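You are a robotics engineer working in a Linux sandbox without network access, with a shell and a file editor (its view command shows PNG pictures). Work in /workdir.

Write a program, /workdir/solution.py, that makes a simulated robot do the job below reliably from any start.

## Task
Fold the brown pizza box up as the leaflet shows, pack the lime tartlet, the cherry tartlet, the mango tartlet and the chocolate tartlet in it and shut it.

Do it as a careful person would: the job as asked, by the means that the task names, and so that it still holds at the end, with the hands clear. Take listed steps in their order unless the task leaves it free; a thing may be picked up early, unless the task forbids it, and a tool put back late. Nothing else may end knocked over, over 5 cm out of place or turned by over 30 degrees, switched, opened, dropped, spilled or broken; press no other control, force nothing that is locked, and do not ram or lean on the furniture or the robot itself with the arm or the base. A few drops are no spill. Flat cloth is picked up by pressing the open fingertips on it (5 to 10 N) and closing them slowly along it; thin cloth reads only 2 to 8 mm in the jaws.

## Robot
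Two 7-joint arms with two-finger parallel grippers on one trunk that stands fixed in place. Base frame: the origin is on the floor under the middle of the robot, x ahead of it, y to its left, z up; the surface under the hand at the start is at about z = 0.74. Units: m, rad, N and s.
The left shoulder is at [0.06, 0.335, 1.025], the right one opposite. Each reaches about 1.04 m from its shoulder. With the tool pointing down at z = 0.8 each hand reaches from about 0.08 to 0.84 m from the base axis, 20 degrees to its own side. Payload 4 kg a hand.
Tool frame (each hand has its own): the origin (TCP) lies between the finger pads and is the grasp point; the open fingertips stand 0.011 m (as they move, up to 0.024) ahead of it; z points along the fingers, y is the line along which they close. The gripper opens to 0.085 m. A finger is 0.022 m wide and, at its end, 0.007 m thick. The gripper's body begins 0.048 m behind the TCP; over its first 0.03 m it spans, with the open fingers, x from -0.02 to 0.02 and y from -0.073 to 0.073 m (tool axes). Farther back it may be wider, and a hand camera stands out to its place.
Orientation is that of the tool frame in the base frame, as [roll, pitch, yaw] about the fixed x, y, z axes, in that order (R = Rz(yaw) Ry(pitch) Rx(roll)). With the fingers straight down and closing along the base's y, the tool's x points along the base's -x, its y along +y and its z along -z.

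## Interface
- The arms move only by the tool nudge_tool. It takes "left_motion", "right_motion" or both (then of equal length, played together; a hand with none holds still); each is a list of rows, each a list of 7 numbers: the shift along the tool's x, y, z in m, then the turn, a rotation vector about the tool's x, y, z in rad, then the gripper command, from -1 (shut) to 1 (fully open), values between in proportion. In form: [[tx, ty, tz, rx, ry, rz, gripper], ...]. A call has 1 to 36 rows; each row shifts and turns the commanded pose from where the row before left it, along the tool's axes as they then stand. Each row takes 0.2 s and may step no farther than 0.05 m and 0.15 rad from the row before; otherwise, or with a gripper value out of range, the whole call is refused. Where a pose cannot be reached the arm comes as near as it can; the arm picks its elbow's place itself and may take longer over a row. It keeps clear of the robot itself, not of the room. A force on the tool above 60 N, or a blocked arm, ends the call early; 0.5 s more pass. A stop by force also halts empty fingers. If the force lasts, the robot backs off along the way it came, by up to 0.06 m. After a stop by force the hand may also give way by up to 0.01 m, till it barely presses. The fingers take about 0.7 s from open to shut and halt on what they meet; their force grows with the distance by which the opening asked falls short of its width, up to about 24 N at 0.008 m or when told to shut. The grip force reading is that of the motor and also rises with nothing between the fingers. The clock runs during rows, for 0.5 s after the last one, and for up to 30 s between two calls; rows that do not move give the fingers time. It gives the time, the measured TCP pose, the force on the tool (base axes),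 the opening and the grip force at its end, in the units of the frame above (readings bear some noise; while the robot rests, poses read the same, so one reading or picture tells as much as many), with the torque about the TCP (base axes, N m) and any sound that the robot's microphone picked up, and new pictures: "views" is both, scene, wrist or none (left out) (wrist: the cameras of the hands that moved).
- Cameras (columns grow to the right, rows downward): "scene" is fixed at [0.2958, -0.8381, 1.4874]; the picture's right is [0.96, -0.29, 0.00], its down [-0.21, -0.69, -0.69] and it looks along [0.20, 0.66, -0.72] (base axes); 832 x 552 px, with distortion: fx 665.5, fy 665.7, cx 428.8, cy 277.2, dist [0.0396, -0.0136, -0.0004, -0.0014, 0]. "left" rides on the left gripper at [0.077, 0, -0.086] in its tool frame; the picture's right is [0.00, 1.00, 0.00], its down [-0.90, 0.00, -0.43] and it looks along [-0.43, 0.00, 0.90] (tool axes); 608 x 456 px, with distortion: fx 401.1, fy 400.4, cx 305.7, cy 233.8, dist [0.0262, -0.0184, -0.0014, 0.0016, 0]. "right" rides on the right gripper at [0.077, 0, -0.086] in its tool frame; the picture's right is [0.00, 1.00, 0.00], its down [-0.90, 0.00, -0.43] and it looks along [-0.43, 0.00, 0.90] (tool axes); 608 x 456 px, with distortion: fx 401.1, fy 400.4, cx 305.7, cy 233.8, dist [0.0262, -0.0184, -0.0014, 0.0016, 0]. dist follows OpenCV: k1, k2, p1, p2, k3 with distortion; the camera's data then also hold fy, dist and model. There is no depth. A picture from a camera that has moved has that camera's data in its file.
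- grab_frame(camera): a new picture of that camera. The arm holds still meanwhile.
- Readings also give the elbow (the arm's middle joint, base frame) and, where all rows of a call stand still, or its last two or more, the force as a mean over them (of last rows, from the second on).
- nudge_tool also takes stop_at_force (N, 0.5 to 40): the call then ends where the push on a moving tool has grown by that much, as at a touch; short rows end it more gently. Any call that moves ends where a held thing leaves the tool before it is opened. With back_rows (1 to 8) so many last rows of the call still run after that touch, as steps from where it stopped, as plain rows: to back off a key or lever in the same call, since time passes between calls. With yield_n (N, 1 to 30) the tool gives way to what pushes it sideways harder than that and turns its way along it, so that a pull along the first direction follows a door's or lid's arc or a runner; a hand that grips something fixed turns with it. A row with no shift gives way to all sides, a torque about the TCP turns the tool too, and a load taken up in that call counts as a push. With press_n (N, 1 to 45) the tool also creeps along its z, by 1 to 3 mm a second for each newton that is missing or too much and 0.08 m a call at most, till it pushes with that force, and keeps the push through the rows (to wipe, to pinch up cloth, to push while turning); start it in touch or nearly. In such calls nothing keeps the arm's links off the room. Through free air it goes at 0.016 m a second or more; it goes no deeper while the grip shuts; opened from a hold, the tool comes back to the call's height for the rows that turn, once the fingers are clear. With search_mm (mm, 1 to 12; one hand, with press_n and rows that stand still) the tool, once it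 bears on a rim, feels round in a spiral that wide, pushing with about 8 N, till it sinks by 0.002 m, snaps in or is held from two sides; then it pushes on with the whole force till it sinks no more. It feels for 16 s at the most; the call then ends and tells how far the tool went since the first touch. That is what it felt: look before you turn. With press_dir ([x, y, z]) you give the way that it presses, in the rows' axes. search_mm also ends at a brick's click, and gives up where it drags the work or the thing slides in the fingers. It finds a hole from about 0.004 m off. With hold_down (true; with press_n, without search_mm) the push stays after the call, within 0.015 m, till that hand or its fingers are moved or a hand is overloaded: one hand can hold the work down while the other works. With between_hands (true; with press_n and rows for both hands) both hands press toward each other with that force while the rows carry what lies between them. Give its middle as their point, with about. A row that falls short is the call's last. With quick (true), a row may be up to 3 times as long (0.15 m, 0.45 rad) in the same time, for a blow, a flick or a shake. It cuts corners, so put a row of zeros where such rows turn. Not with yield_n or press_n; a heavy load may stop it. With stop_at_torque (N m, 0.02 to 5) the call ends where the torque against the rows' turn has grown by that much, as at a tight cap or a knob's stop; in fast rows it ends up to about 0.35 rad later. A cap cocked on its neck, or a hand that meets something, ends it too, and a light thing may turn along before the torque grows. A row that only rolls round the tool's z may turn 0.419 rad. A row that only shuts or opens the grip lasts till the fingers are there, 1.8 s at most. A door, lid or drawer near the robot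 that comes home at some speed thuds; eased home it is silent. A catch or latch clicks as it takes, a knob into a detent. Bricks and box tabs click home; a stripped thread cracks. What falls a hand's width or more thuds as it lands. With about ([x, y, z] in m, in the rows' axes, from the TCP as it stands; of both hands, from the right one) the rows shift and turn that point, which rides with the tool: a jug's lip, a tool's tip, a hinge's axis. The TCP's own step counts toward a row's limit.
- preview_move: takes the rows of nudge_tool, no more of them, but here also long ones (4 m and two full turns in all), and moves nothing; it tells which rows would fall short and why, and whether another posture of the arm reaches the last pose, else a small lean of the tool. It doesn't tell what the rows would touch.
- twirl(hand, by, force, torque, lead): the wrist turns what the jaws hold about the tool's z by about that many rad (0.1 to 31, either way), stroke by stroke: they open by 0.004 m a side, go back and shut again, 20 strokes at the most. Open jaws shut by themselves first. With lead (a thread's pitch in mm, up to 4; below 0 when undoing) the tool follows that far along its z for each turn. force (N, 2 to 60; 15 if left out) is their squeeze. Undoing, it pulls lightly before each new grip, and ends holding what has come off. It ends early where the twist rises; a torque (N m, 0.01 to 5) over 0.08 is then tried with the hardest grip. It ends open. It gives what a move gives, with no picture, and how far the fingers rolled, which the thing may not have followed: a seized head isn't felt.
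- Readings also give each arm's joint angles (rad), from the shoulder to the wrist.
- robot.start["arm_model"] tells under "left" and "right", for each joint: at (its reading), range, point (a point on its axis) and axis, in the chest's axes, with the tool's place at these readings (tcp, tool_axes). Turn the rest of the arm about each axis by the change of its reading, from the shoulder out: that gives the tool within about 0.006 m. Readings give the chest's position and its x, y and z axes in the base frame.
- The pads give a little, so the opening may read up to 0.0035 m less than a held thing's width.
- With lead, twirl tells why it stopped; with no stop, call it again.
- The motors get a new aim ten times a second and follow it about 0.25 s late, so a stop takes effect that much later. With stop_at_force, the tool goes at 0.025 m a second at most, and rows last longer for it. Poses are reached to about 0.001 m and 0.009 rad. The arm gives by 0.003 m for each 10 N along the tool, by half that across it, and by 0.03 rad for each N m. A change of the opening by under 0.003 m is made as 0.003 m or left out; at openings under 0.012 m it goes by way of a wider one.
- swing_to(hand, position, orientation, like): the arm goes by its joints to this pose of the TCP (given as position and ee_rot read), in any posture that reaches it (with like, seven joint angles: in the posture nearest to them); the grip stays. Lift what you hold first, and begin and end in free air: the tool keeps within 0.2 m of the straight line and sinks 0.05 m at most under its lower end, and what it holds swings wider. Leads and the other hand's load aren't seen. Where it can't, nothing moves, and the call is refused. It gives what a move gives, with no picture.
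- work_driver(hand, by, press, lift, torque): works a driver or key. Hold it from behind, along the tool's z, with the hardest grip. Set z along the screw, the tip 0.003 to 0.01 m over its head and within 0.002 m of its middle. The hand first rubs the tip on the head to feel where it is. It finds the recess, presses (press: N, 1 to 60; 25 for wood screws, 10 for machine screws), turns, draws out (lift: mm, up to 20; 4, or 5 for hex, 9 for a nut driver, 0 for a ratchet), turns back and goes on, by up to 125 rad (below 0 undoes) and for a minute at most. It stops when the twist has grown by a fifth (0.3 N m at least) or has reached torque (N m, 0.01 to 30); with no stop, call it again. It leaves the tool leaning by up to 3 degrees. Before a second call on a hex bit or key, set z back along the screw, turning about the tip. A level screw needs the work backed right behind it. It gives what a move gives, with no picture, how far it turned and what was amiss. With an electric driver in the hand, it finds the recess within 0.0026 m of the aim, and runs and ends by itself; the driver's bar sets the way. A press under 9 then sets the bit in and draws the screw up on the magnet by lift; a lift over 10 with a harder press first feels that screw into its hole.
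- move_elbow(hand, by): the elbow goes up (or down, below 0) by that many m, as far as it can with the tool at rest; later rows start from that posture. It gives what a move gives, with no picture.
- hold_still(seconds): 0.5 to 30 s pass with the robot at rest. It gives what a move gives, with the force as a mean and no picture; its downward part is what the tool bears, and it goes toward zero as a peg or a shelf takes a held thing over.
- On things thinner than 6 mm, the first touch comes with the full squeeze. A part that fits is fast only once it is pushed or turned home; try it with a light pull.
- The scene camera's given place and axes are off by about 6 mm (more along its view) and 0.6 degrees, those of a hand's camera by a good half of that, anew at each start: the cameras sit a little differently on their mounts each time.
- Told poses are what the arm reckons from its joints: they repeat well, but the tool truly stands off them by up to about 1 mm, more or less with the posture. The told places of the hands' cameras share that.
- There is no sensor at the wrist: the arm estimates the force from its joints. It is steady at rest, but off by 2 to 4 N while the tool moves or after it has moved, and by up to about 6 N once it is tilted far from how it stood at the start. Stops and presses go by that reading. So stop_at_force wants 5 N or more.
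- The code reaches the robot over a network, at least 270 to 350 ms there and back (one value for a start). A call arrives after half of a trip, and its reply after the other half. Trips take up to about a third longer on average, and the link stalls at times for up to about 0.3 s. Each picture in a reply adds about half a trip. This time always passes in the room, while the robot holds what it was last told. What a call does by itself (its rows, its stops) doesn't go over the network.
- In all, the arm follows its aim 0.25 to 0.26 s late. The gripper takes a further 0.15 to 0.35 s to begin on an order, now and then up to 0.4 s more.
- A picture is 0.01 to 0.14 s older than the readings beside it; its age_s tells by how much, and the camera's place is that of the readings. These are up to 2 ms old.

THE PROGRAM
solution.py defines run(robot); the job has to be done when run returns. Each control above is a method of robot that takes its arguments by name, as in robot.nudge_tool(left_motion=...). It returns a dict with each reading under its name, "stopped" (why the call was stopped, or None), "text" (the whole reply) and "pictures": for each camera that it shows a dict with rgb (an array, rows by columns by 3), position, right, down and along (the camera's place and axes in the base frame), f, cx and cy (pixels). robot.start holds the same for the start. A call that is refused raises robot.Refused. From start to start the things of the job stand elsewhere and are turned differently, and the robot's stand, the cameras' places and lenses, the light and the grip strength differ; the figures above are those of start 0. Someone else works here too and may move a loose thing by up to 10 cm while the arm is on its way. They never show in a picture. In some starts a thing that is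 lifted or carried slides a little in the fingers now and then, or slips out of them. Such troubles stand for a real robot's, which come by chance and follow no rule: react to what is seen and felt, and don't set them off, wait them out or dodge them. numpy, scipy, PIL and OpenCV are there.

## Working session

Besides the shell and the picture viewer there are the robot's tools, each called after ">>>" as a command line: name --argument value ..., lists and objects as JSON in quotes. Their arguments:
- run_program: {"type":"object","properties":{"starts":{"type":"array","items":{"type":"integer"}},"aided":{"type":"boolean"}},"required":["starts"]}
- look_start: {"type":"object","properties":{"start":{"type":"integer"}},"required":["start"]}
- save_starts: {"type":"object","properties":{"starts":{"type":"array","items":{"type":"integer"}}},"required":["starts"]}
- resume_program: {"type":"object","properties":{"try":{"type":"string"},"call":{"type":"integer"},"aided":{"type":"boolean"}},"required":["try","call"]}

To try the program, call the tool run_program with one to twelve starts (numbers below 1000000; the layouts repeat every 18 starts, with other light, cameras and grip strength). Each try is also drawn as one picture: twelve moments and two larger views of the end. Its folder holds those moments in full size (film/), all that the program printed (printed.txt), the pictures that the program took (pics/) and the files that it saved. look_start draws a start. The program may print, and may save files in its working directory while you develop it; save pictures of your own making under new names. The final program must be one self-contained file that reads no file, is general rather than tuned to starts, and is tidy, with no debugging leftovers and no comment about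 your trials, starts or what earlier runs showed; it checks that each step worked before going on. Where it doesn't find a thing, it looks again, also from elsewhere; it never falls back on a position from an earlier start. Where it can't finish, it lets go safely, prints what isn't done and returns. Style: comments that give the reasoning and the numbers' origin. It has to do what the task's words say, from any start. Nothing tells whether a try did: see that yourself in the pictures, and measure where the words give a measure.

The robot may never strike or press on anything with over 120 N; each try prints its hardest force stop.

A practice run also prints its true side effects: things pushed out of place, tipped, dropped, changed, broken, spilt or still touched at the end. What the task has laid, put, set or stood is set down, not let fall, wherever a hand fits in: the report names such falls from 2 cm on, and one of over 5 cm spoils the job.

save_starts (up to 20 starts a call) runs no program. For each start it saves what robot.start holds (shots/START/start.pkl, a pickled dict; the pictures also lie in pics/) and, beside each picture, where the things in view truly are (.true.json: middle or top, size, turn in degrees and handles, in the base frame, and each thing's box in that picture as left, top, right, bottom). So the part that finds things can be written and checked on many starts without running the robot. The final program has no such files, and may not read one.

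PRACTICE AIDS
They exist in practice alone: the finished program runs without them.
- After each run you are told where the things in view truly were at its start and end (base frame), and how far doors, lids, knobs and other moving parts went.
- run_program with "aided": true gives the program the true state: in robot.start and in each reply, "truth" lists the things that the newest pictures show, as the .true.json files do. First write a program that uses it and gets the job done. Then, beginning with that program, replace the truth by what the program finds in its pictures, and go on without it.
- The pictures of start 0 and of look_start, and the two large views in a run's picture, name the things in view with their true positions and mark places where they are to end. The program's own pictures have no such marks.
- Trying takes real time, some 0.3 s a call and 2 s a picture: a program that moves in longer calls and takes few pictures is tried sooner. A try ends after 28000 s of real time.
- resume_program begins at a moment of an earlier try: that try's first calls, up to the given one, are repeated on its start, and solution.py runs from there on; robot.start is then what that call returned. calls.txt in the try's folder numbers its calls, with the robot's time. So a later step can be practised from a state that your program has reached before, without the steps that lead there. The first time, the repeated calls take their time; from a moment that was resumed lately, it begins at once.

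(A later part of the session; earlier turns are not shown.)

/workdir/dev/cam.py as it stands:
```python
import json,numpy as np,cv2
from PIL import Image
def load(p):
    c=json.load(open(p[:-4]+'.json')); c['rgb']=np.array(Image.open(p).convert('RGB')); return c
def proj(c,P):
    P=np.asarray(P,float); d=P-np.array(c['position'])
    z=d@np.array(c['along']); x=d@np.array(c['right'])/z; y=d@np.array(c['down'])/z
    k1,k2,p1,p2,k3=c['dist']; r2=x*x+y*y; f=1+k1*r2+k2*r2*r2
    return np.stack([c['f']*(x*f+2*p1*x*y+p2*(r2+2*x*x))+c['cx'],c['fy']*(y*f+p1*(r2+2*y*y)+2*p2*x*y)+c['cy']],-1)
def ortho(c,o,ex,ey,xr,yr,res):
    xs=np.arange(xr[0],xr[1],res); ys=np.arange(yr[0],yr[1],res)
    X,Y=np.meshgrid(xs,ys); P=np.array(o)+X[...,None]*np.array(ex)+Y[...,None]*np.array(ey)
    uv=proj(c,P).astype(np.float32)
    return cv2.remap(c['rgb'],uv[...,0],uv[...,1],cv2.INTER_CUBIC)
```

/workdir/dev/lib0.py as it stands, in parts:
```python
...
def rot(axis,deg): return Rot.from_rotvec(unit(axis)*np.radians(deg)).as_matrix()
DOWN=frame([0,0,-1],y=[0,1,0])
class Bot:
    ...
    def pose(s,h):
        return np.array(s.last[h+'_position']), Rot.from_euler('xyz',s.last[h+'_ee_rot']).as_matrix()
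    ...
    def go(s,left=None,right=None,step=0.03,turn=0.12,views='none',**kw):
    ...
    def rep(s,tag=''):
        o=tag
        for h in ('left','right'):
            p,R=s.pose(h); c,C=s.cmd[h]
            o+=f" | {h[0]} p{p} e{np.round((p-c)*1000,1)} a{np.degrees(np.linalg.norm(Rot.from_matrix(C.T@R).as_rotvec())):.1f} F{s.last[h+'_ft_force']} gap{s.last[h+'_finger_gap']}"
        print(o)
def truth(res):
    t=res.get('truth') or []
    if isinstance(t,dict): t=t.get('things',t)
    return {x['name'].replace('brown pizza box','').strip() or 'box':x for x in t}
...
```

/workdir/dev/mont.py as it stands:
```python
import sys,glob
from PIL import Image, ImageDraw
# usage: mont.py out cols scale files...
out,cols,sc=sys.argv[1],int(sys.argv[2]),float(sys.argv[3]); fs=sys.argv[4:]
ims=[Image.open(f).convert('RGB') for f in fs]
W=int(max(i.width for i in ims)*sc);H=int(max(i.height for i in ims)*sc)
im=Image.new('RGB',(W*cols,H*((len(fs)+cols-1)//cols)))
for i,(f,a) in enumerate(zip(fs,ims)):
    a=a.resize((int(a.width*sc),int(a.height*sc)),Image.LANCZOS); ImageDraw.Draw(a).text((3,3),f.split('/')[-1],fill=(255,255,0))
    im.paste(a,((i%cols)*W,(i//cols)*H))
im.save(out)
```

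View /tmp/a.png

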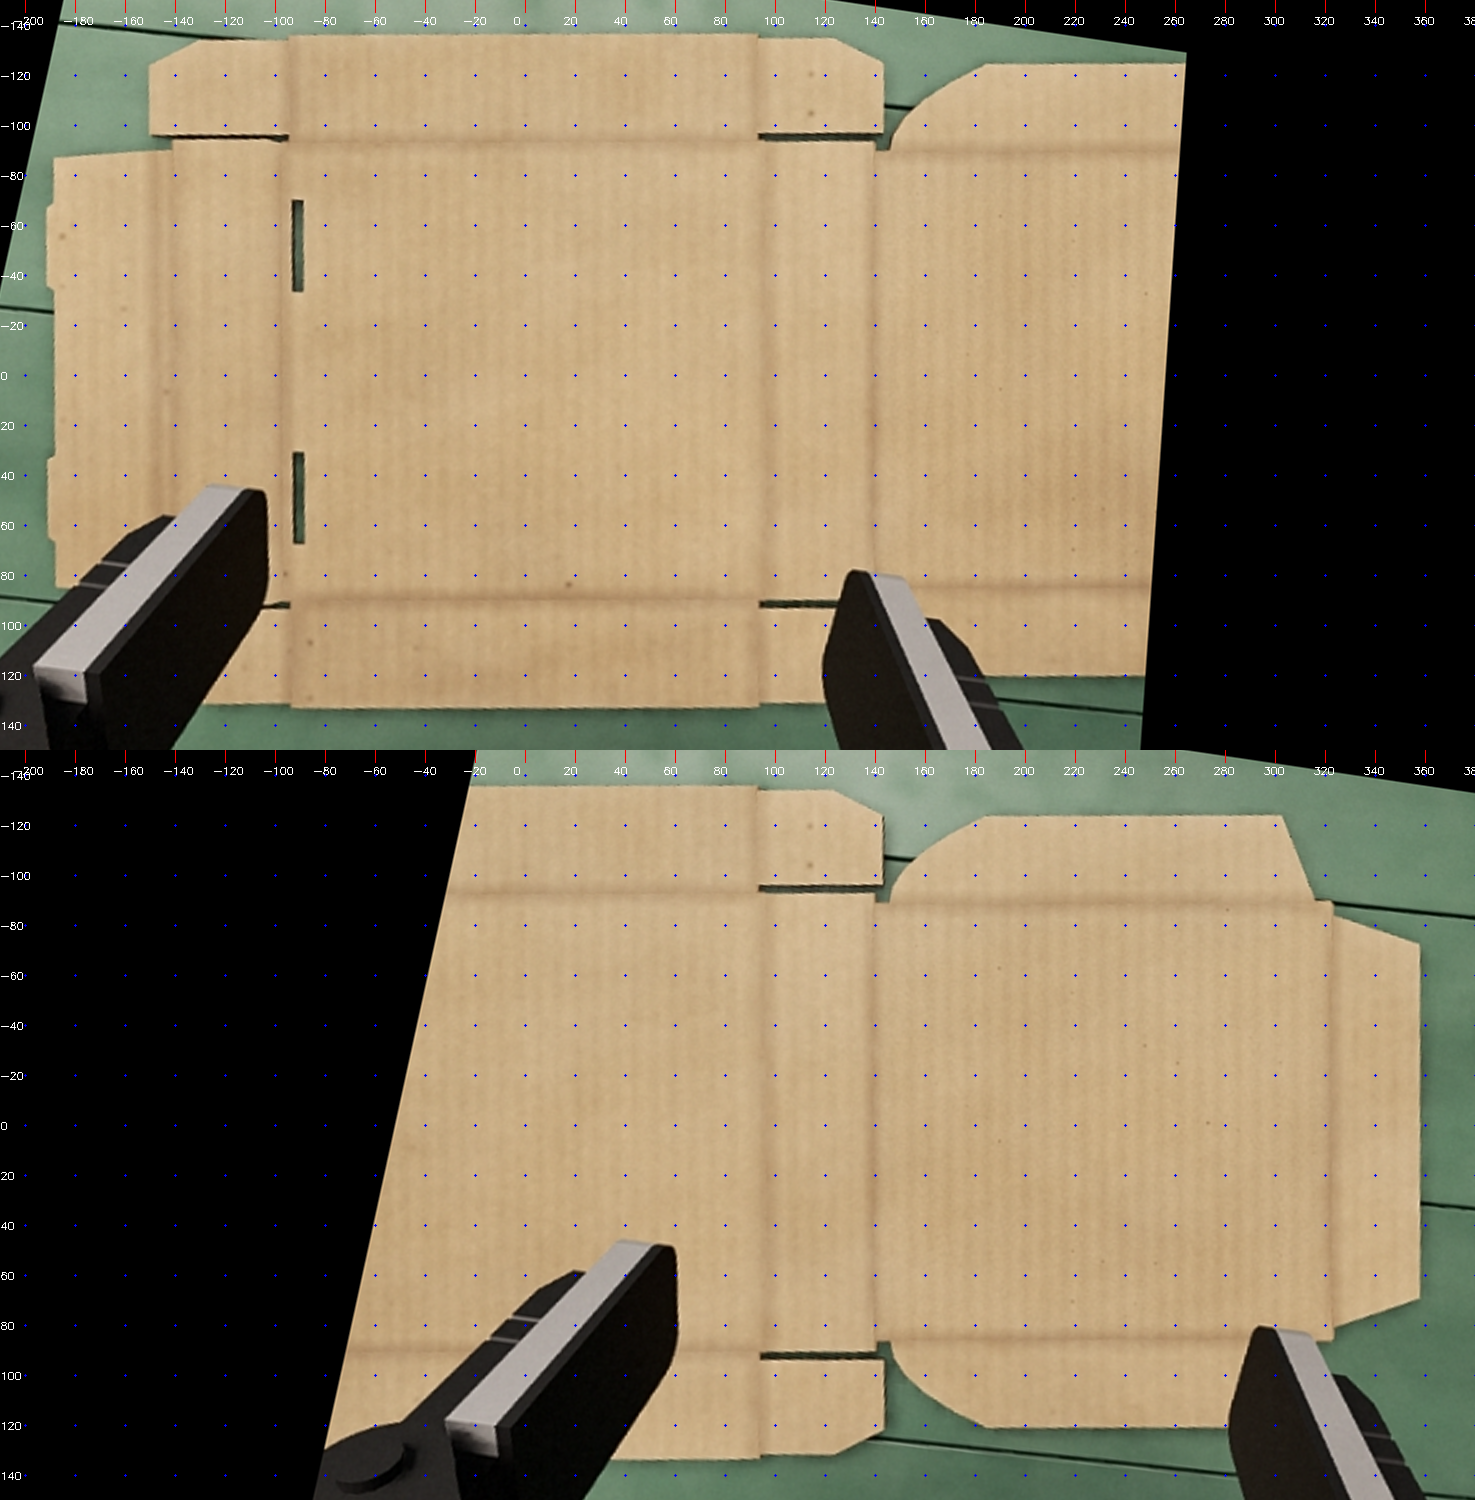

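View /tmp/b.png

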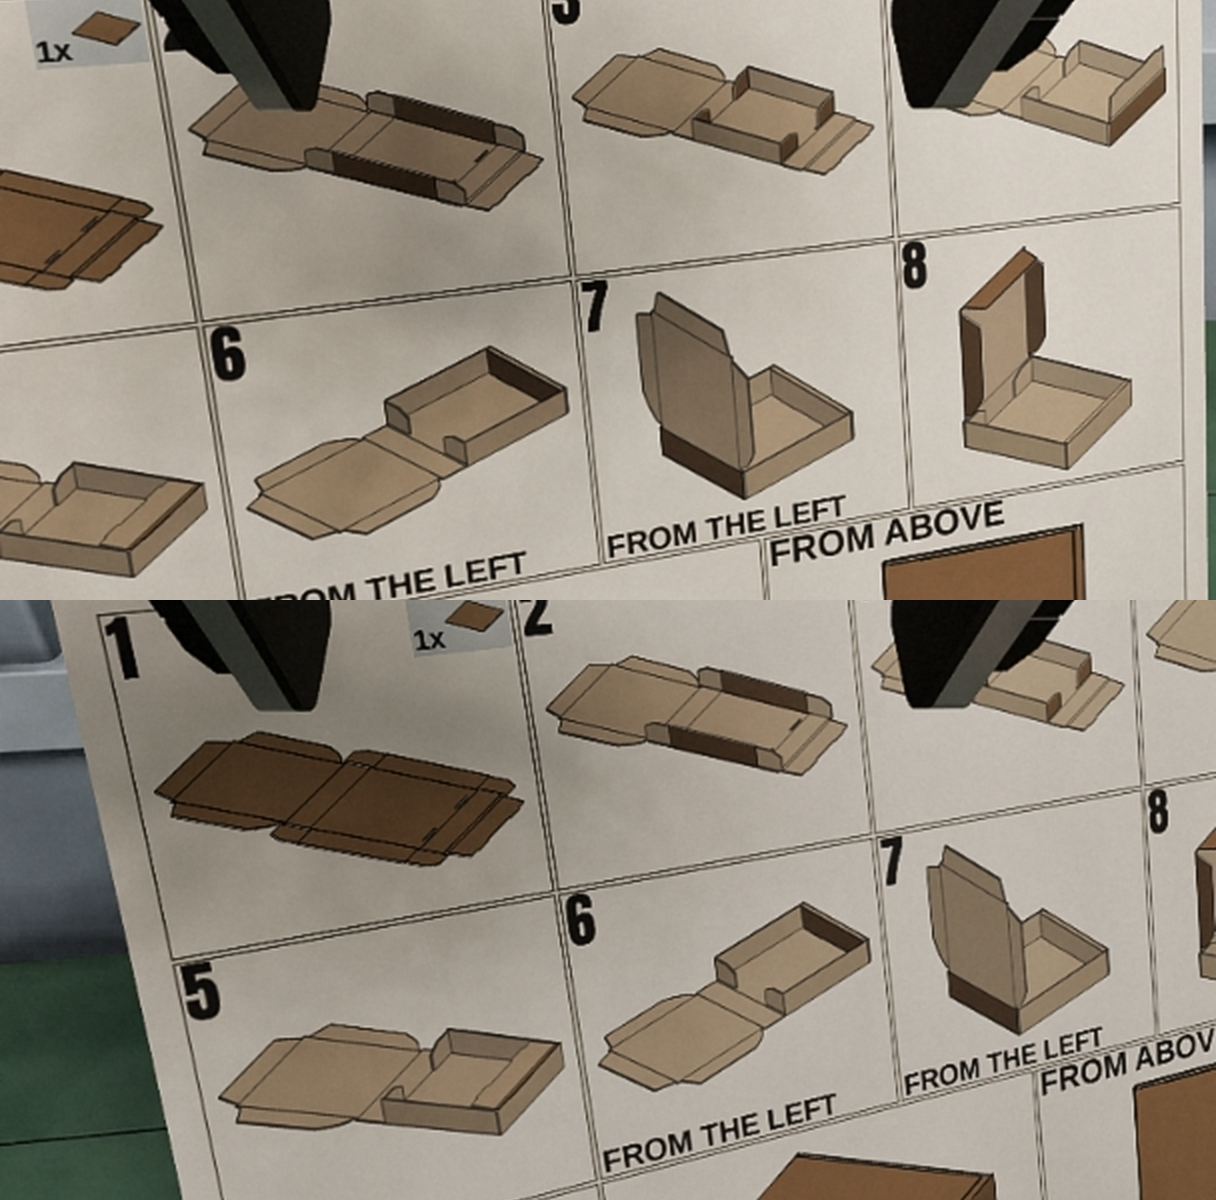

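```bash
cd /workdir
cd dev; cat >> lib0.py <<'EOF'
Z0=0.74
class Box:
    def __init__(s,T):
        s.c=np.array(T['box']['centre']); s.c[2]=Z0
        a=np.radians(T['box']['yaw']); s.R=rot([0,0,1],np.degrees(a)); s.ex,s.ey,s.ez=s.R.T
    def __call__(s,x,y,z): return s.c+s.R@np.array([x,y,z])/1000
    def inv(s,p): return s.R.T@(np.asarray(p)-s.c)*1000
def show(b,tag,cam='scene'):
    r=b.r.grab_frame(camera=cam); T=truth(r)
    print(tag,{k:v['now'] for k,v in T.items() if 'now' in v and abs(v['now'])>0.4}, T['box']['centre'] if 'box' in T else None, T['box']['yaw'] if 'box' in T else None)
    return r
EOF
cat > e2.py <<'EOF'
def run(robot):
    b=Bot(robot); B=Box(truth(robot.start)); TIP=24
    RL=B.R@DOWN; RR=B.R@DOWN
    r=b.go(left=[(B(0,90,120),RL,0.0),(B(0,90,TIP+15),)],right=[(B(-155,-40,120),RR,0.0),(B(-155,-40,TIP+12),)]); b.rep('above')
    r=b.go(right=[(B(-155,-40,TIP-6),)],step=0.001,stop_at_force=6); b.rep('table'); print(r['text'])
    r=b.go(right=[(None,)]*4); b.rep('rest')
    r=b.go(left=[(B(0,90,TIP-6),)],step=0.001,stop_at_force=10); b.rep('card')
    r=b.go(left=[(None,)]*4); b.rep('rest')
    p=B.inv(b.pose('right')[0]); print(p)
    for dz in [-1,-1,1,1,1,1,1]:
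        p=B.inv(b.cmd['right'][0])
        r=b.go(right=[(B(*(p+[0,0,dz])),)]+[(None,)]*3); b.rep(f'z {p[2]+dz:.1f}')
    show(b,'end')
EOF
cat lib0.py e2.py > ../solution.py
```

```text
(no output)
```

>>> run_program --starts '[1]' --aided true

```text
start 1: the program ran to its end; ended at 27 s after 13 calls; force stops 0; side effects: pie box is still touched; picture: runs/005_start1/film.png
truly, at the start (base frame, m): brown pizza box middle [0.507, -0.097, 0.741], turned 6.0 degrees; lime tartlet middle [0.431, 0.328, 0.755], turned 153.0 degrees; brown pizza box inside top [0.507, -0.095, 0.743], turned 6.0 degrees; cherry tartlet middle [0.34, -0.35, 0.755], turned 63.0 degrees; mango tartlet middle [0.617, 0.35, 0.755], turned -73.0 degrees; chocolate tartlet middle [0.653, -0.421, 0.755], turned 80.0 degrees; brown pizza box front wall middle [0.52, -0.215, 0.741], turned to -0.0 degrees (shut 90.0, open 0.0); brown pizza box wall top middle [0.522, -0.239, 0.741], turned to 0.0 degrees (shut 90.0, open 0.0); brown pizza box inner wall middle [0.525, -0.264, 0.741], turned to 0.0 degrees (shut 90.0, open 0.0); brown pizza box left front ear middle [0.407, -0.228, 0.741], turned to -0.0 degrees (shut 90.0, open 0.0); brown pizza box right front ear middle [0.632, -0.205, 0.741], turned to -0.0 degrees (shut 90.0, open 0.0); brown pizza box left side middle [0.395, -0.109, 0.741], turned to 0.0 degrees (shut 90.0, open 0.0); brown pizza box right side middle [0.62, -0.085, 0.741], turned to 0.0 degrees (shut 90.0, open 0.0); brown pizza box lid middle [0.483, 0.133, 0.741], turned to 0.0 degrees (shut 90.0, open 0.0); brown pizza box left lid wing middle [0.38, 0.125, 0.741], turned to 0.0 degrees (shut 90.0, open 0.0); brown pizza box lid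 flap middle [0.472, 0.241, 0.741], turned to 0.0 degrees (shut 90.0, open 0.0)
truly, at the end (base frame, m): brown pizza box middle [0.507, -0.097, 0.741], turned 6.0 degrees; lime tartlet middle [0.431, 0.328, 0.755], turned 153.0 degrees; brown pizza box inside top [0.507, -0.095, 0.743], turned 6.0 degrees; cherry tartlet middle [0.34, -0.35, 0.755], turned 63.0 degrees; mango tartlet middle [0.617, 0.35, 0.755], turned -73.0 degrees; chocolate tartlet middle [0.653, -0.421, 0.755], turned 80.0 degrees; brown pizza box back wall middle [0.495, 0.021, 0.742], turned to 0.0 degrees (shut 90.0, open 0.0); brown pizza box left side middle [0.395, -0.109, 0.742], turned to 0.0 degrees (shut 90.0, open 0.0); brown pizza box left front ear middle [0.408, -0.228, 0.742], turned to -0.0 degrees (shut 90.0, open 0.0); brown pizza box right back ear middle [0.608, 0.032, 0.742], turned to 0.0 degrees (shut 90.0, open 0.0); brown pizza box left back ear middle [0.383, 0.008, 0.742], turned to 0.0 degrees (shut 90.0, open 0.0); brown pizza box lid middle [0.483, 0.133, 0.742], turned to -0.0 degrees (shut 90.0, open 0.0); brown pizza box right side middle [0.62, -0.085, 0.742], turned to 0.0 degrees (shut 90.0, open 0.0); brown pizza box front wall middle [0.52, -0.215, 0.741], turned to -0.0 degrees (shut 90.0, open 0.0); brown pizza box right lid wing middle [0.586, 0.147, 0.742], turned to -0.0 degrees (shut 90.0, open 0.0); brown pizza box left lid wing middle [0.38, 0.125, 0.742], turned to -0.0 degrees (shut 90.0, open 0.0)
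truly, parts that move: brown pizza box front wall turns from 90 (shut) to 0 (open) degrees: -0 at the start, -0 to -0 on the way, -0 at the end; brown pizza box wall top turns from 90 (shut) to 0 (open) degrees: 0 at the start, 0 to 0 on the way, 0 at the end; brown pizza box inner wall turns from 90 (shut) to 0 (open) degrees: 0 at the start, 0 to 0 on the way, 0 at the end; brown pizza box left front ear turns from 90 (shut) to 0 (open) degrees: -0 at the start, -0 to -0 on the way, -0 at the end; brown pizza box right front ear turns from 90 (shut) to 0 (open) degrees: -0 at the start, -0 to -0 on the way, -0 at the end; brown pizza box left side turns from 90 (shut) to 0 (open) degrees: 0 at the start, 0 to 0 on the way, 0 at the end; brown pizza box right side turns from 90 (shut) to 0 (open) degrees: 0 at the start, 0 to 0 on the way, 0 at the end; brown pizza box lid turns from 90 (shut) to 0 (open) degrees: 0 at the start, 0 to 0 on the way, -0 at the end
31, 0.7641]
right_ee_rot: [3.141, -0.002, -3.035]
right_ft_force: [-1.2, -0.5, -0.1]
right_moment: [0.08, -0.08, -0.03]
right_finger_gap: 0.0
right_grip_force: 28.9
right_joint angles: [0.068, 0.733, -0.656, 2.171, 0.911, 0.541, 1.824]
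right_elbow: [0.338, -0.3181, 1.34]
right joints allow a turn about the tool's z of: [6.283, -1.571]
chest position: [-0.0001, 0.0, 1.0249]
chest axes: [[1.0, 0.0, 0.0], [0.0, 1.0, 0.0], [0.0, 0.0, 1.0]]
stopped in row 15 (right hand): the force on the tool changed by as much as was asked; the commanded pose now lies on the row's line, as far along as the tool got
rest | l p[ 0.497  -0.0075  0.7786] e[-0.6 -0.  -0.4] a0.2 F[-0.1, -0.1, -1.8] gap0.0 | r p[ 0.3574 -0.1532  0.7641] e[ 0.2 -0.1  0. ] a0.0 F[-1.0, -0.6, -0.2] gap0.0
  STOP stopped in row 19 (left hand): the force on the tool changed by as much as was asked; the commanded pose now lies on the row's line, as far along as the tool got
card | l p[ 0.4972 -0.0073  0.7664] e[0. 0. 0.] a0.0 F[-1.6, 0.4, -2.0] gap0.0 | r p[ 0.3574 -0.1532  0.764 ] e[ 0.2 -0.1 -0.1] a0.0 F[-0.9, -0.6, -0.2] gap0.0
rest | l p[ 0.4973 -0.0074  0.7664] e[ 0.1 -0.1  0. ] a0.0 F[-1.7, 0.1, -2.4] gap0.0 | r p[ 0.3574 -0.1532  0.7641] e[ 0.2 -0.1  0. ] a0.0 F[-1.0, -0.6, -0.3] gap0.0
[-154.655   -40.2547   24.1   ]
z 23.1 | l p[ 0.4973 -0.0074  0.7664] e[ 0.1 -0.1  0. ] a0.0 F[-1.6, 0.1, -2.5] gap0.0 | r p[ 0.3574 -0.1532  0.764 ] e[ 0.2 -0.1  0.9] a0.0 F[-1.4, -0.8, 2.3] gap0.0
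z 22.1 | l p[ 0.4973 -0.0074  0.7664] e[ 0.1 -0.1  0. ] a0.1 F[-1.4, 0.0, -2.6] gap0.0 | r p[ 0.3574 -0.1532  0.764 ] e[ 0.2 -0.1  1.9] a0.1 F[-1.6, -1.3, 5.1] gap0.0
z 23.1 | l p[ 0.4973 -0.0074  0.7664] e[ 0.1 -0.1  0. ] a0.1 F[-1.5, -0.1, -2.4] gap0.0 | r p[ 0.3574 -0.1532  0.764 ] e[ 0.2 -0.1  0.9] a0.0 F[-1.1, -0.9, 2.7] gap0.0
z 24.1 | l p[ 0.4973 -0.0074  0.7664] e[ 0.1 -0.1  0. ] a0.1 F[-1.8, 0.2, -2.3] gap0.0 | r p[ 0.3574 -0.1532  0.7641] e[ 0.2 -0.1  0. ] a0.0 F[-0.9, -0.6, -0.2] gap0.0
z 25.1 | l p[ 0.4973 -0.0074  0.7664] e[ 0.1 -0.1  0. ] a0.1 F[-1.7, 0.1, -2.5] gap0.0 | r p[ 0.3574 -0.1529  0.7651] e[0.2 0.2 0. ] a0.0 F[-1.3, -0.5, -0.8] gap0.0
z 26.1 | l p[ 0.4973 -0.0074  0.7664] e[ 0.1 -0.1  0. ] a0.1 F[-1.5, 0.0, -2.5] gap0.0 | r p[ 0.3574 -0.1528  0.7659] e[ 0.2  0.3 -0.2] a0.0 F[-1.0, -0.1, 0.1] gap0.0
z 27.1 | l p[ 0.4973 -0.0074  0.7664] e[ 0.1 -0.1  0. ] a0.1 F[-1.6, 0.0, -2.3] gap0.0 | r p[ 0.3574 -0.153   0.767 ] e[ 0.2  0.1 -0.1] a0.0 F[-1.1, -0.1, 0.2] gap0.0
end {} [0.507, -0.097, 0.741] 6.0
```

```bash
cd /workdir/dev; cat > e2.py <<'EOF'
def run(robot):
    b=Bot(robot); B=Box(truth(robot.start)); TIP=24
    RL=B.R@DOWN; RR=B.R@DOWN
    def rep(tag):
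        p=B.inv(b.pose('right')[0]); c=B.inv(b.cmd['right'][0]); F=B.R.T@np.array(b.last['right_ft_force'])
        print(tag,np.round(p,1),np.round(p-c,1),np.round(F,1))
    r=b.go(left=[(B(0,70,120),RL,0.0),(B(0,70,TIP+10),)],right=[(B(-152,-40,120),RR,0.0),(B(-152,-40,TIP+8),)])
    r=b.go(left=[(B(0,70,TIP-4),)],right=[(B(-152,-40,TIP+0.3),)],step=0.002); b.rep('down')
    for x in [-148,-147,-146,-145,-144.5]:
        b.go(right=[(B(x,-40,TIP+0.3),)]); rep(f'x{x}')
    Rr=43.3-1.2
    for a in [3,6,10,15,20,30,40]:
        t=np.radians(a)
        b.go(right=[(B(-91.4-Rr*np.cos(t)-11,-40,TIP+0.3+Rr*np.sin(t)),)],step=0.002); rep(f'a{a}')
        if a in (6,20,40): show(b,'')
    b.go(right=[(B(-170,-40,TIP+30),)],step=0.01); show(b,'released')
EOF
cat lib0.py e2.py > ../solution.py
```

```text
(no output)
```

>>> run_program --starts '[1]' --aided true

```text
start 1: the program ran to its end; ended at 24 s after 19 calls; force stops 0; side effects: pie box is still touched; picture: runs/006_start1/film.png
truly, at the start (base frame, m): brown pizza box middle [0.507, -0.097, 0.741], turned 6.0 degrees; lime tartlet middle [0.431, 0.328, 0.755], turned 153.0 degrees; brown pizza box inside top [0.507, -0.095, 0.743], turned 6.0 degrees; cherry tartlet middle [0.34, -0.35, 0.755], turned 63.0 degrees; mango tartlet middle [0.617, 0.35, 0.755], turned -73.0 degrees; chocolate tartlet middle [0.653, -0.421, 0.755], turned 80.0 degrees; brown pizza box front wall middle [0.52, -0.215, 0.741], turned to -0.0 degrees (shut 90.0, open 0.0); brown pizza box wall top middle [0.522, -0.239, 0.741], turned to 0.0 degrees (shut 90.0, open 0.0); brown pizza box inner wall middle [0.525, -0.264, 0.741], turned to 0.0 degrees (shut 90.0, open 0.0); brown pizza box left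 front ear middle [0.407, -0.228, 0.741], turned to -0.0 degrees (shut 90.0, open 0.0); brown pizza box right front ear middle [0.632, -0.205, 0.741], turned to -0.0 degrees (shut 90.0, open 0.0); brown pizza box left side middle [0.395, -0.109, 0.741], turned to 0.0 degrees (shut 90.0, open 0.0); brown pizza box right side middle [0.62, -0.085, 0.741], turned to 0.0 degrees (shut 90.0, open 0.0); brown pizza box lid middle [0.483, 0.133, 0.741], turned to 0.0 degrees (shut 90.0, open 0.0); brown pizza box left lid wing middle [0.38, 0.125, 0.741], turned to 0.0 degrees (shut 90.0, open 0.0); brown pizza box lid flap middle [0.472, 0.241, 0.741], turned to 0.0 degrees (shut 90.0, open 0.0)
truly, at the end (base frame, m): brown pizza box middle [0.508, -0.097, 0.741], turned 6.0 degrees; lime tartlet middle [0.431, 0.328, 0.755], turned 153.0 degrees; brown pizza box inside top [0.508, -0.096, 0.743], turned 6.0 degrees; cherry tartlet middle [0.34, -0.35, 0.755], turned 63.0 degrees; mango tartlet middle [0.617, 0.35, 0.755], turned -73.0 degrees; chocolate tartlet middle [0.653, -0.421, 0.755], turned 80.0 degrees; brown pizza box back wall middle [0.496, 0.02, 0.741], turned to 0.0 degrees (shut 90.0, open 0.0); brown pizza box left side middle [0.395, -0.109, 0.742], turned to 0.3 degrees (shut 90.0, open 0.0); brown pizza box left front ear middle [0.408, -0.229, 0.742], turned to -0.0 degrees (shut 90.0, open 0.0); brown pizza box right back ear middle [0.608, 0.031, 0.741], turned to 0.0 degrees (shut 90.0, open 0.0); brown pizza box left back ear middle [0.383, 0.008, 0.742], turned to 0.0 degrees (shut 90.0, open 0.0); brown pizza box right side middle [0.62, -0.086, 0.741], turned to 0.0 degrees (shut 90.0, open 0.0); brown pizza box lid middle [0.484, 0.133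, 0.742], turned to -0.0 degrees (shut 90.0, open 0.0); brown pizza box front wall middle [0.52, -0.215, 0.742], turned to -0.0 degrees (shut 90.0, open 0.0); brown pizza box right lid wing middle [0.587, 0.146, 0.742], turned to 0.0 degrees (shut 90.0, open 0.0); brown pizza box left lid wing middle [0.38, 0.125, 0.741], turned to 0.0 degrees (shut 90.0, open 0.0)
truly, parts that move: brown pizza box front wall turns from 90 (shut) to 0 (open) degrees: -0 at the start, -0 to -0 on the way, -0 at the end; brown pizza box wall top turns from 90 (shut) to 0 (open) degrees: 0 at the start, 0 to 0 on the way, -0 at the end; brown pizza box inner wall turns from 90 (shut) to 0 (open) degrees: 0 at the start, 0 to 0 on the way, -0 at the end; brown pizza box left front ear turns from 90 (shut) to 0 (open) degrees: -0 at the start, -0 to -0 on the way, -0 at the end; brown pizza box right front ear turns from 90 (shut) to 0 (open) degrees: -0 at the start, -0 to -0 on the way, -0 at the end; brown pizza box left side turns from 90 (shut) to 0 (open) degrees: 0 at the start, 0 to 0.3 on the way, 0.3 at the end; brown pizza box right side turns from 90 (shut) to 0 (open) degrees: 0 at the start, 0 to 0 on the way, 0 at the end; brown pizza box lid turns from 90 (shut) to 0 (open) degrees: 0 at the start, 0 to 0 on the way, -0 at the end
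down | l p[ 0.4998 -0.027   0.7661] e[0.1 0.4 6.1] a0.1 F[-2.9, 2.9, 9.3] gap0.0 | r p[ 0.3594 -0.1524  0.7651] e[-0.6  0.3  0.8] a0.2 F[-0.6, -1.6, 0.8] gap0.0
x-148 [-147.9  -40.    24.1] [ 0.1  0.  -0.2] [-0.6 -0.5 -0.1]
x-147 [-147.2  -40.2   24.6] [-0.2 -0.2  0.3] [-0.5 -1.4  0. ]
x-146 [-145.8  -39.3   24.4] [0.2 0.7 0.1] [-0.8 -1.5 -0.4]
x-145 [-145.3  -39.9   24.5] [-0.3  0.1  0.2] [-0.4 -1.  -0.6]
x-144.5 [-145.1  -40.3   24.4] [-0.6 -0.3  0.1] [-2.2 -0.9 -0.3]
a3 [-145.1  -40.1   26.8] [-0.6 -0.1  0.3] [-0.8 -0.5 -0.7]
a6 [-144.5  -40.4   29.1] [-0.2 -0.4  0.4] [-1.  -0.5 -1.6]
 {} [0.508, -0.097, 0.741] 6.0
a10 [-144.5  -39.9   31.9] [-0.6  0.1  0.3] [ 0.4 -0.6  0.1]
a15 [-143.8  -40.3   35.2] [-0.7 -0.3  0. ] [ 0.2 -1.1 -0.5]
a20 [-142.2  -40.4   39.3] [-0.2 -0.4  0.6] [ 0.1 -0.7 -0.6]
 {} [0.508, -0.097, 0.741] 6.0
a30 [-138.9  -40.1   45.8] [ 0.  -0.1  0.5] [-1.1 -0.3  0.3]
a40 [-134.9  -39.8   52.1] [-0.3  0.2  0.7] [-0.7 -0.6 -1. ]
 {} [0.508, -0.097, 0.741] 6.0
released {} [0.508, -0.097, 0.741] 6.0
```

```bash
cd /workdir/dev; cat > e2.py <<'EOF'
def run(robot):
    b=Bot(robot); B=Box(truth(robot.start)); TIP=24
    RL=B.R@DOWN; RR=B.R@DOWN
    def rep(tag):
        p=B.inv(b.pose('right')[0]); c=B.inv(b.cmd['right'][0]); F=B.R.T@np.array(b.last['right_ft_force'])
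        print(tag,np.round(p,1),np.round(p-c,1),np.round(F,1), 'L',np.round(B.inv(b.pose('left')[0]),1))
    r=b.go(left=[(B(0,70,120),RL,0.0),(B(0,70,TIP+10),)],right=[(B(-152,-40,120),RR,0.0),(B(-152,-40,TIP+8),)])
    r=b.go(left=[(B(0,70,TIP-6),)],right=[(B(-152,-40,TIP+0.0),)],step=0.002); b.rep('down')
    for x in [-147,-145,-144,-143,-142]:
        b.go(right=[(B(x,-40,TIP+0.0),),(None,),(None,)]); rep(f'x{x}')
    Rr=142-11-91.4
    for a in [3,6,10,15,20,30,40]:
        t=np.radians(a)
        b.go(right=[(B(-91.4-Rr*np.cos(t)-11,-40,TIP+0.0+43.3*np.sin(t)),)],step=0.002); rep(f'a{a}')
        if a in (6,20,40): show(b,'')
    b.go(right=[(B(-170,-40,TIP+30),)],step=0.01); show(b,'released')
EOF
cat lib0.py e2.py > ../solution.py
```

```text
(no output)
```

>>> run_program --starts '[1]' --aided true

```text
start 1: the program ran to its end; ended at 27 s after 19 calls; force stops 0; side effects: pie box is still touched; picture: runs/007_start1/film.png
truly, at the start (base frame, m): brown pizza box middle [0.507, -0.097, 0.741], turned 6.0 degrees; lime tartlet middle [0.431, 0.328, 0.755], turned 153.0 degrees; brown pizza box inside top [0.507, -0.095, 0.743], turned 6.0 degrees; cherry tartlet middle [0.34, -0.35, 0.755], turned 63.0 degrees; mango tartlet middle [0.617, 0.35, 0.755], turned -73.0 degrees; chocolate tartlet middle [0.653, -0.421, 0.755], turned 80.0 degrees; brown pizza box front wall middle [0.52, -0.215, 0.741], turned to -0.0 degrees (shut 90.0, open 0.0); brown pizza box wall top middle [0.522, -0.239, 0.741], turned to 0.0 degrees (shut 90.0, open 0.0); brown pizza box inner wall middle [0.525, -0.264, 0.741], turned to 0.0 degrees (shut 90.0, open 0.0); brown pizza box left front ear middle [0.407, -0.228, 0.741], turned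 to -0.0 degrees (shut 90.0, open 0.0); brown pizza box right front ear middle [0.632, -0.205, 0.741], turned to -0.0 degrees (shut 90.0, open 0.0); brown pizza box left side middle [0.395, -0.109, 0.741], turned to 0.0 degrees (shut 90.0, open 0.0); brown pizza box right side middle [0.62, -0.085, 0.741], turned to 0.0 degrees (shut 90.0, open 0.0); brown pizza box lid middle [0.483, 0.133, 0.741], turned to 0.0 degrees (shut 90.0, open 0.0); brown pizza box left lid wing middle [0.38, 0.125, 0.741], turned to 0.0 degrees (shut 90.0, open 0.0); brown pizza box lid flap middle [0.472, 0.241, 0.741], turned to 0.0 degrees (shut 90.0, open 0.0)
truly, at the end (base frame, m): brown pizza box middle [0.51, -0.098, 0.741], turned 6.0 degrees; lime tartlet middle [0.431, 0.328, 0.755], turned 153.0 degrees; brown pizza box inside top [0.509, -0.096, 0.743], turned 6.0 degrees; cherry tartlet middle [0.34, -0.35, 0.755], turned 63.0 degrees; mango tartlet middle [0.617, 0.35, 0.755], turned -73.0 degrees; chocolate tartlet middle [0.653, -0.421, 0.755], turned 80.0 degrees; brown pizza box back wall middle [0.497, 0.02, 0.741], turned to 0.1 degrees (shut 90.0, open 0.0); brown pizza box left side middle [0.397, -0.11, 0.742], turned to 1.4 degrees (shut 90.0, open 0.0); brown pizza box left front ear middle [0.41, -0.23, 0.742], turned to 0.0 degrees (shut 90.0, open 0.0); brown pizza box right back ear middle [0.609, 0.031, 0.742], turned to 0.1 degrees (shut 90.0, open 0.0); brown pizza box left back ear middle [0.384, 0.007, 0.742], turned to 0.0 degrees (shut 90.0, open 0.0); brown pizza box right side middle [0.622, -0.085, 0.742], turned to 0.0 degrees (shut 90.0, open 0.0); brown pizza box lid middle [0.484, 0.132, 0.742], turned to -0.1 degrees (shut 90.0, open 0.0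); brown pizza box front wall middle [0.522, -0.215, 0.742], turned to -0.0 degrees (shut 90.0, open 0.0); brown pizza box right lid wing middle [0.587, 0.146, 0.742], turned to 0.0 degrees (shut 90.0, open 0.0); brown pizza box left lid wing middle [0.381, 0.124, 0.742], turned to 0.0 degrees (shut 90.0, open 0.0)
truly, parts that move: brown pizza box front wall turns from 90 (shut) to 0 (open) degrees: -0 at the start, -0 to -0 on the way, -0 at the end; brown pizza box wall top turns from 90 (shut) to 0 (open) degrees: 0 at the start, 0 to 0 on the way, -0 at the end; brown pizza box inner wall turns from 90 (shut) to 0 (open) degrees: 0 at the start, 0 to 0 on the way, -0 at the end; brown pizza box left front ear turns from 90 (shut) to 0 (open) degrees: -0 at the start, -0 to -0 on the way, 0 at the end; brown pizza box right front ear turns from 90 (shut) to 0 (open) degrees: -0 at the start, -0 to -0 on the way, -0 at the end; brown pizza box left side turns from 90 (shut) to 0 (open) degrees: 0 at the start, 0 to 1.9 on the way, 1.4 at the end; brown pizza box right side turns from 90 (shut) to 0 (open) degrees: 0 at the start, 0 to 0 on the way, 0 at the end; brown pizza box lid turns from 90 (shut) to 0 (open) degrees: 0 at the start, -0.1 to 0 on the way, -0.1 at the end
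down | l p[ 0.4998 -0.0271  0.766 ] e[0.1 0.3 8. ] a0.1 F[-3.1, 3.9, 12.6] gap0.0 | r p[ 0.3593 -0.1523  0.7643] e[-0.7  0.4  0.3] a0.2 F[-1.2, -0.5, 0.0] gap0.0
x-147 [-147.3  -39.6   24.5] [-0.3  0.4  0.5] [-1.2 -0.9  0.4] L [ 0.2 70.3 26. ]
x-145 [-145.3  -40.2   24.3] [-0.3 -0.2  0.3] [-1.  -1.9  1.3] L [ 0.3 70.1 26. ]
x-144 [-145.   -40.    24.4] [-1.   0.   0.4] [-2.5 -2.1  1.8] L [ 0.5 70.  26. ]
x-143 [-144.   -40.3   24.4] [-1.  -0.3  0.4] [-3.6 -1.8  2.2] L [ 1.2 69.8 26.2]
x-142 [-143.8  -40.1   23.9] [-1.8 -0.1 -0.1] [-4.3 -0.9  3.1] L [ 1.5 69.6 26.2]
a3 [-143.4  -39.4   26.2] [-1.5  0.6 -0.1] [-2.9 -1.7 -0.1] L [ 1.6 69.6 26.2]
a6 [-141.2  -40.    28.4] [ 0.6  0.  -0.1] [-0.2 -0.4 -0.7] L [ 1.5 69.3 26.1]
 {'left side': 1.4} [0.509, -0.098, 0.741] 6.0
a10 [-141.6  -40.1   31.4] [-0.2 -0.1 -0.1] [ 0.3 -0.6 -0.8] L [ 1.5 69.3 26.1]
a15 [-140.7  -40.    35.1] [-0.  -0.  -0.1] [-0.5 -0.1 -1.8] L [ 1.5 69.3 26.1]
a20 [-139.7  -40.3   38.8] [-0.1 -0.3 -0. ] [-1.  -0.3 -1.1] L [ 1.5 69.3 26.1]
 {'left side': 1.4} [0.509, -0.098, 0.741] 6.0
a30 [-136.4  -40.2   45.3] [ 0.2 -0.2 -0.3] [-0.2 -0.5  0.9] L [ 1.5 69.3 26.1]
a40 [-133.3  -40.1   51.5] [-0.6 -0.1 -0.3] [-0.4 -2.  -1.5] L [ 1.5 69.3 26.1]
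 {'left side': 1.4} [0.51, -0.098, 0.741] 6.0
released {'left side': 1.4} [0.51, -0.098, 0.741] 6.0
```

```bash
cd /workdir/dev; cat > e2.py <<'EOF'
def run(robot):
    b=Bot(robot); B=Box(truth(robot.start)); TIP=24
    RL=B.R@rot([0,0,1],180)@DOWN; RR=B.R@DOWN
    def rep(tag):
        p=B.inv(b.pose('right')[0]); c=B.inv(b.cmd['right'][0]); F=B.R.T@np.array(b.last['right_ft_force'])
        print(tag,np.round(p,1),np.round(p-c,1),np.round(F,1), 'L',np.round(B.inv(b.pose('left')[0]),1))
    r=b.go(left=[(B(30,100,220),B.R@rot([0,0,1],90)@DOWN),(B(30,0,120),RL),(B(30,0,11+10),)],right=[(B(-152,0,120),RR,0.0),(B(-152,0,TIP+8),)])
    r=b.go(left=[(B(30,0,11-6),)],right=[(B(-152,0,TIP+0.0),)],step=0.002); b.rep('down')
    for x in [-147,-145,-143,-141]:
        b.go(right=[(B(x,0,TIP+0.0),),(None,),(None,)]); rep(f'x{x}')
    Rr=141-11-91.4
    for a in [2,4,6,10,15,20,30,40]:
        t=np.radians(a)
        b.go(right=[(B(-91.4-Rr*np.cos(t)-11,0,TIP+0.0+43.3*np.sin(t)),)],step=0.002); rep(f'a{a}')
        if a in (4,10,20,40): show(b,'')
    b.go(right=[(B(-170,0,TIP+30),)],step=0.01); show(b,'released')
EOF
cat lib0.py e2.py > ../solution.py
```

```text
(no output)
```

>>> run_program --starts '[1]' --aided true

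```text
start 1: the program ran to its end; ended at 30 s after 20 calls; force stops 0; side effects: pie box is still touched; picture: runs/008_start1/film.png
truly, at the start (base frame, m): brown pizza box middle [0.507, -0.097, 0.741], turned 6.0 degrees; lime tartlet middle [0.431, 0.328, 0.755], turned 153.0 degrees; brown pizza box inside top [0.507, -0.095, 0.743], turned 6.0 degrees; cherry tartlet middle [0.34, -0.35, 0.755], turned 63.0 degrees; mango tartlet middle [0.617, 0.35, 0.755], turned -73.0 degrees; chocolate tartlet middle [0.653, -0.421, 0.755], turned 80.0 degrees; brown pizza box front wall middle [0.52, -0.215, 0.741], turned to -0.0 degrees (shut 90.0, open 0.0); brown pizza box wall top middle [0.522, -0.239, 0.741], turned to 0.0 degrees (shut 90.0, open 0.0); brown pizza box inner wall middle [0.525, -0.264, 0.741], turned to 0.0 degrees (shut 90.0, open 0.0); brown pizza box left front ear middle [0.407, -0.228, 0.741], turned to -0.0 degrees (shut 90.0, open 0.0); brown pizza box right front ear middle [0.632, -0.205, 0.741], turned to -0.0 degrees (shut 90.0, open 0.0); brown pizza box left side middle [0.395, -0.109, 0.741], turned to 0.0 degrees (shut 90.0, open 0.0); brown pizza box right side middle [0.62, -0.085, 0.741], turned to 0.0 degrees (shut 90.0, open 0.0); brown pizza box lid middle [0.483, 0.133, 0.741], turned to 0.0 degrees (shut 90.0, open 0.0); brown pizza box left lid wing middle [0.38, 0.125, 0.741], turned to 0.0 degrees (shut 90.0, open 0.0); brown pizza box lid flap middle [0.472, 0.241, 0.741], turned to 0.0 degrees (shut 90.0, open 0.0)
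truly, at the end (base frame, m): brown pizza box middle [0.509, -0.098, 0.741], turned 6.0 degrees; lime tartlet middle [0.431, 0.328, 0.755], turned 153.0 degrees; brown pizza box inside top [0.509, -0.096, 0.743], turned 6.0 degrees; cherry tartlet middle [0.34, -0.35, 0.755], turned 63.0 degrees; mango tartlet middle [0.617, 0.35, 0.755], turned -73.0 degrees; chocolate tartlet middle [0.653, -0.421, 0.755], turned 80.0 degrees; brown pizza box left side middle [0.397, -0.11, 0.742], turned to 1.3 degrees (shut 90.0, open 0.0); brown pizza box right side middle [0.622, -0.086, 0.741], turned to 0.0 degrees (shut 90.0, open 0.0); brown pizza box back wall middle [0.497, 0.02, 0.741], turned to 0.0 degrees (shut 90.0, open 0.0); brown pizza box front wall middle [0.522, -0.215, 0.741], turned to 0.0 degrees (shut 90.0, open 0.0); brown pizza box left back ear middle [0.385, 0.007, 0.742], turned to 0.0 degrees (shut 90.0, open 0.0); brown pizza box right back ear middle [0.609, 0.031, 0.742], turned to 0.0 degrees (shut 90.0, open 0.0); brown pizza box left front ear middle [0.41, -0.229, 0.742], turned to 0.0 degrees (shut 90.0, open 0.0); brown pizza box right front ear middle [0.634, -0.205, 0.742], turned to 0.0 degrees (shut 90.0, open 0.0); brown pizza box wall top middle [0.524, -0.24, 0.742], turned to -0.0 degrees (shut 90.0, open 0.0); brown pizza box inner wall middle [0.527, -0.264, 0.742], turned to -0.0 degrees (shut 90.0, open 0.0)
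truly, parts that move: brown pizza box front wall turns from 90 (shut) to 0 (open) degrees: -0 at the start, -0 to -0 on the way, 0 at the end; brown pizza box wall top turns from 90 (shut) to 0 (open) degrees: 0 at the start, 0 to 0 on the way, -0 at the end; brown pizza box inner wall turns from 90 (shut) to 0 (open) degrees: 0 at the start, 0 to 0 on the way, -0 at the end; brown pizza box left front ear turns from 90 (shut) to 0 (open) degrees: -0 at the start, -0 to -0 on the way, 0 at the end; brown pizza box right front ear turns from 90 (shut) to 0 (open) degrees: -0 at the start, -0 to -0 on the way, 0 at the end; brown pizza box left side turns from 90 (shut) to 0 (open) degrees: 0 at the start, 0 to 2.1 on the way, 1.3 at the end; brown pizza box right side turns from 90 (shut) to 0 (open) degrees: 0 at the start, 0 to 0 on the way, 0 at the end; brown pizza box lid turns from 90 (shut) to 0 (open) degrees: 0 at the start, 0 to 0 on the way, 0 at the end
down | l p[ 0.5373 -0.0938  0.7528] e[0.5 0.1 7.8] a0.1 F[-1.7, 3.0, 9.8] gap0.0855 | r p[ 0.3553 -0.1127  0.7644] e[-0.5  0.2  0.4] a0.3 F[0.0, -2.5, -0.7] gap0.0
x-147 [-147.     0.1   23.7] [ 0.   0.1 -0.3] [-0.8 -0.8  0. ] L [30.5  0.  12.8]
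x-145 [-145.4    0.1   24. ] [-0.4  0.1  0. ] [-1.6 -1.  -0.3] L [30.5  0.  12.8]
x-143 [-144.6   -0.4   24.1] [-1.6 -0.4  0.1] [-4.4 -1.3  0.7] L [31.1 -0.4 12.8]
x-141 [-143.7   -0.4   24.4] [-2.7 -0.4  0.4] [-5.5 -0.5  1.4] L [31.7 -0.9 12.8]
a2 [-143.7   -0.4   24.7] [-2.8 -0.4 -0.8] [-4.6 -0.2 -0.5] L [31.7 -0.9 12.8]
a4 [-143.4   -0.8   26. ] [-2.5 -0.8 -1. ] [-4.5 -0.1 -0.5] L [31.7 -0.9 12.8]
 {'left side': 2.1} [0.509, -0.098, 0.741] 6.0
a6 [-143.3   -0.1   28. ] [-2.5 -0.1 -0.5] [-4.5  0.2  0.5] L [31.8 -0.9 12.8]
a10 [-140.5   -0.    31.5] [-0.1 -0.  -0. ] [ 0.3  0.2 -1.1] L [31.8 -0.9 12.8]
 {'left side': 1.3} [0.509, -0.098, 0.741] 6.0
a15 [-139.6    0.2   35.5] [0.  0.2 0.3] [ 0.  -0.6  1. ] L [31.8 -0.9 12.8]
a20 [-139.1   -0.3   39. ] [-0.4 -0.3  0.2] [-0.5 -0.7  0.4] L [31.8 -0.9 12.8]
 {'left side': 1.3} [0.509, -0.098, 0.741] 6.0
a30 [-136.2   -0.5   45.4] [-0.4 -0.5 -0.2] [-0.5 -0.2 -0.2] L [31.8 -0.9 12.8]
a40 [-132.    -0.4   51.7] [ 0.  -0.4 -0.1] [-0.2 -1.  -1.1] L [31.8 -1.  12.8]
 {'left side': 1.3} [0.509, -0.098, 0.741] 6.0
released {'left side': 1.3} [0.509, -0.098, 0.741] 6.0
```

```bash
cd /workdir/dev; cat > e2.py <<'EOF'
def run(robot):
    b=Bot(robot); B=Box(truth(robot.start)); TIP=24
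    RL=B.R@rot([0,0,1],180)@DOWN; RR=B.R@DOWN
    def rep(tag):
        p=B.inv(b.pose('right')[0]); c=B.inv(b.cmd['right'][0]); F=B.R.T@np.array(b.last['right_ft_force'])
        print(tag,np.round(p,1),np.round(p-c,1),np.round(F,1), 'L',np.round(B.inv(b.pose('left')[0]),1))
    r=b.go(left=[(B(10,100,220),B.R@rot([0,0,1],90)@DOWN),(B(10,0,120),RL),(B(10,0,11+10),)],right=[(B(-152,0,120),RR,0.0),(B(-152,0,TIP+8),)])
    r=b.go(left=[(B(10,0,11-12),)],right=[(B(-152,0,TIP+0.0),)],step=0.002); b.rep('down')
    for x in [-145,-141,-137]:
        b.go(right=[(B(x,0,TIP+0.0),),(None,),(None,)]); rep(f'x{x}')
    Rr=137-11-91.4
    for a in [2,4,6,8,10,15,20,30,40]:
        t=np.radians(a)
        b.go(right=[(B(-137+43.3*(1-np.cos(t)),0,TIP+0.0+43.3*np.sin(t)),)],step=0.002); rep(f'a{a}')
        if a in (4,8,20,40): show(b,'','left')
    b.go(right=[(B(-170,0,TIP+30),)],step=0.01); show(b,'released')
EOF
cat lib0.py e2.py > ../solution.py
```

```text
(no output)
```

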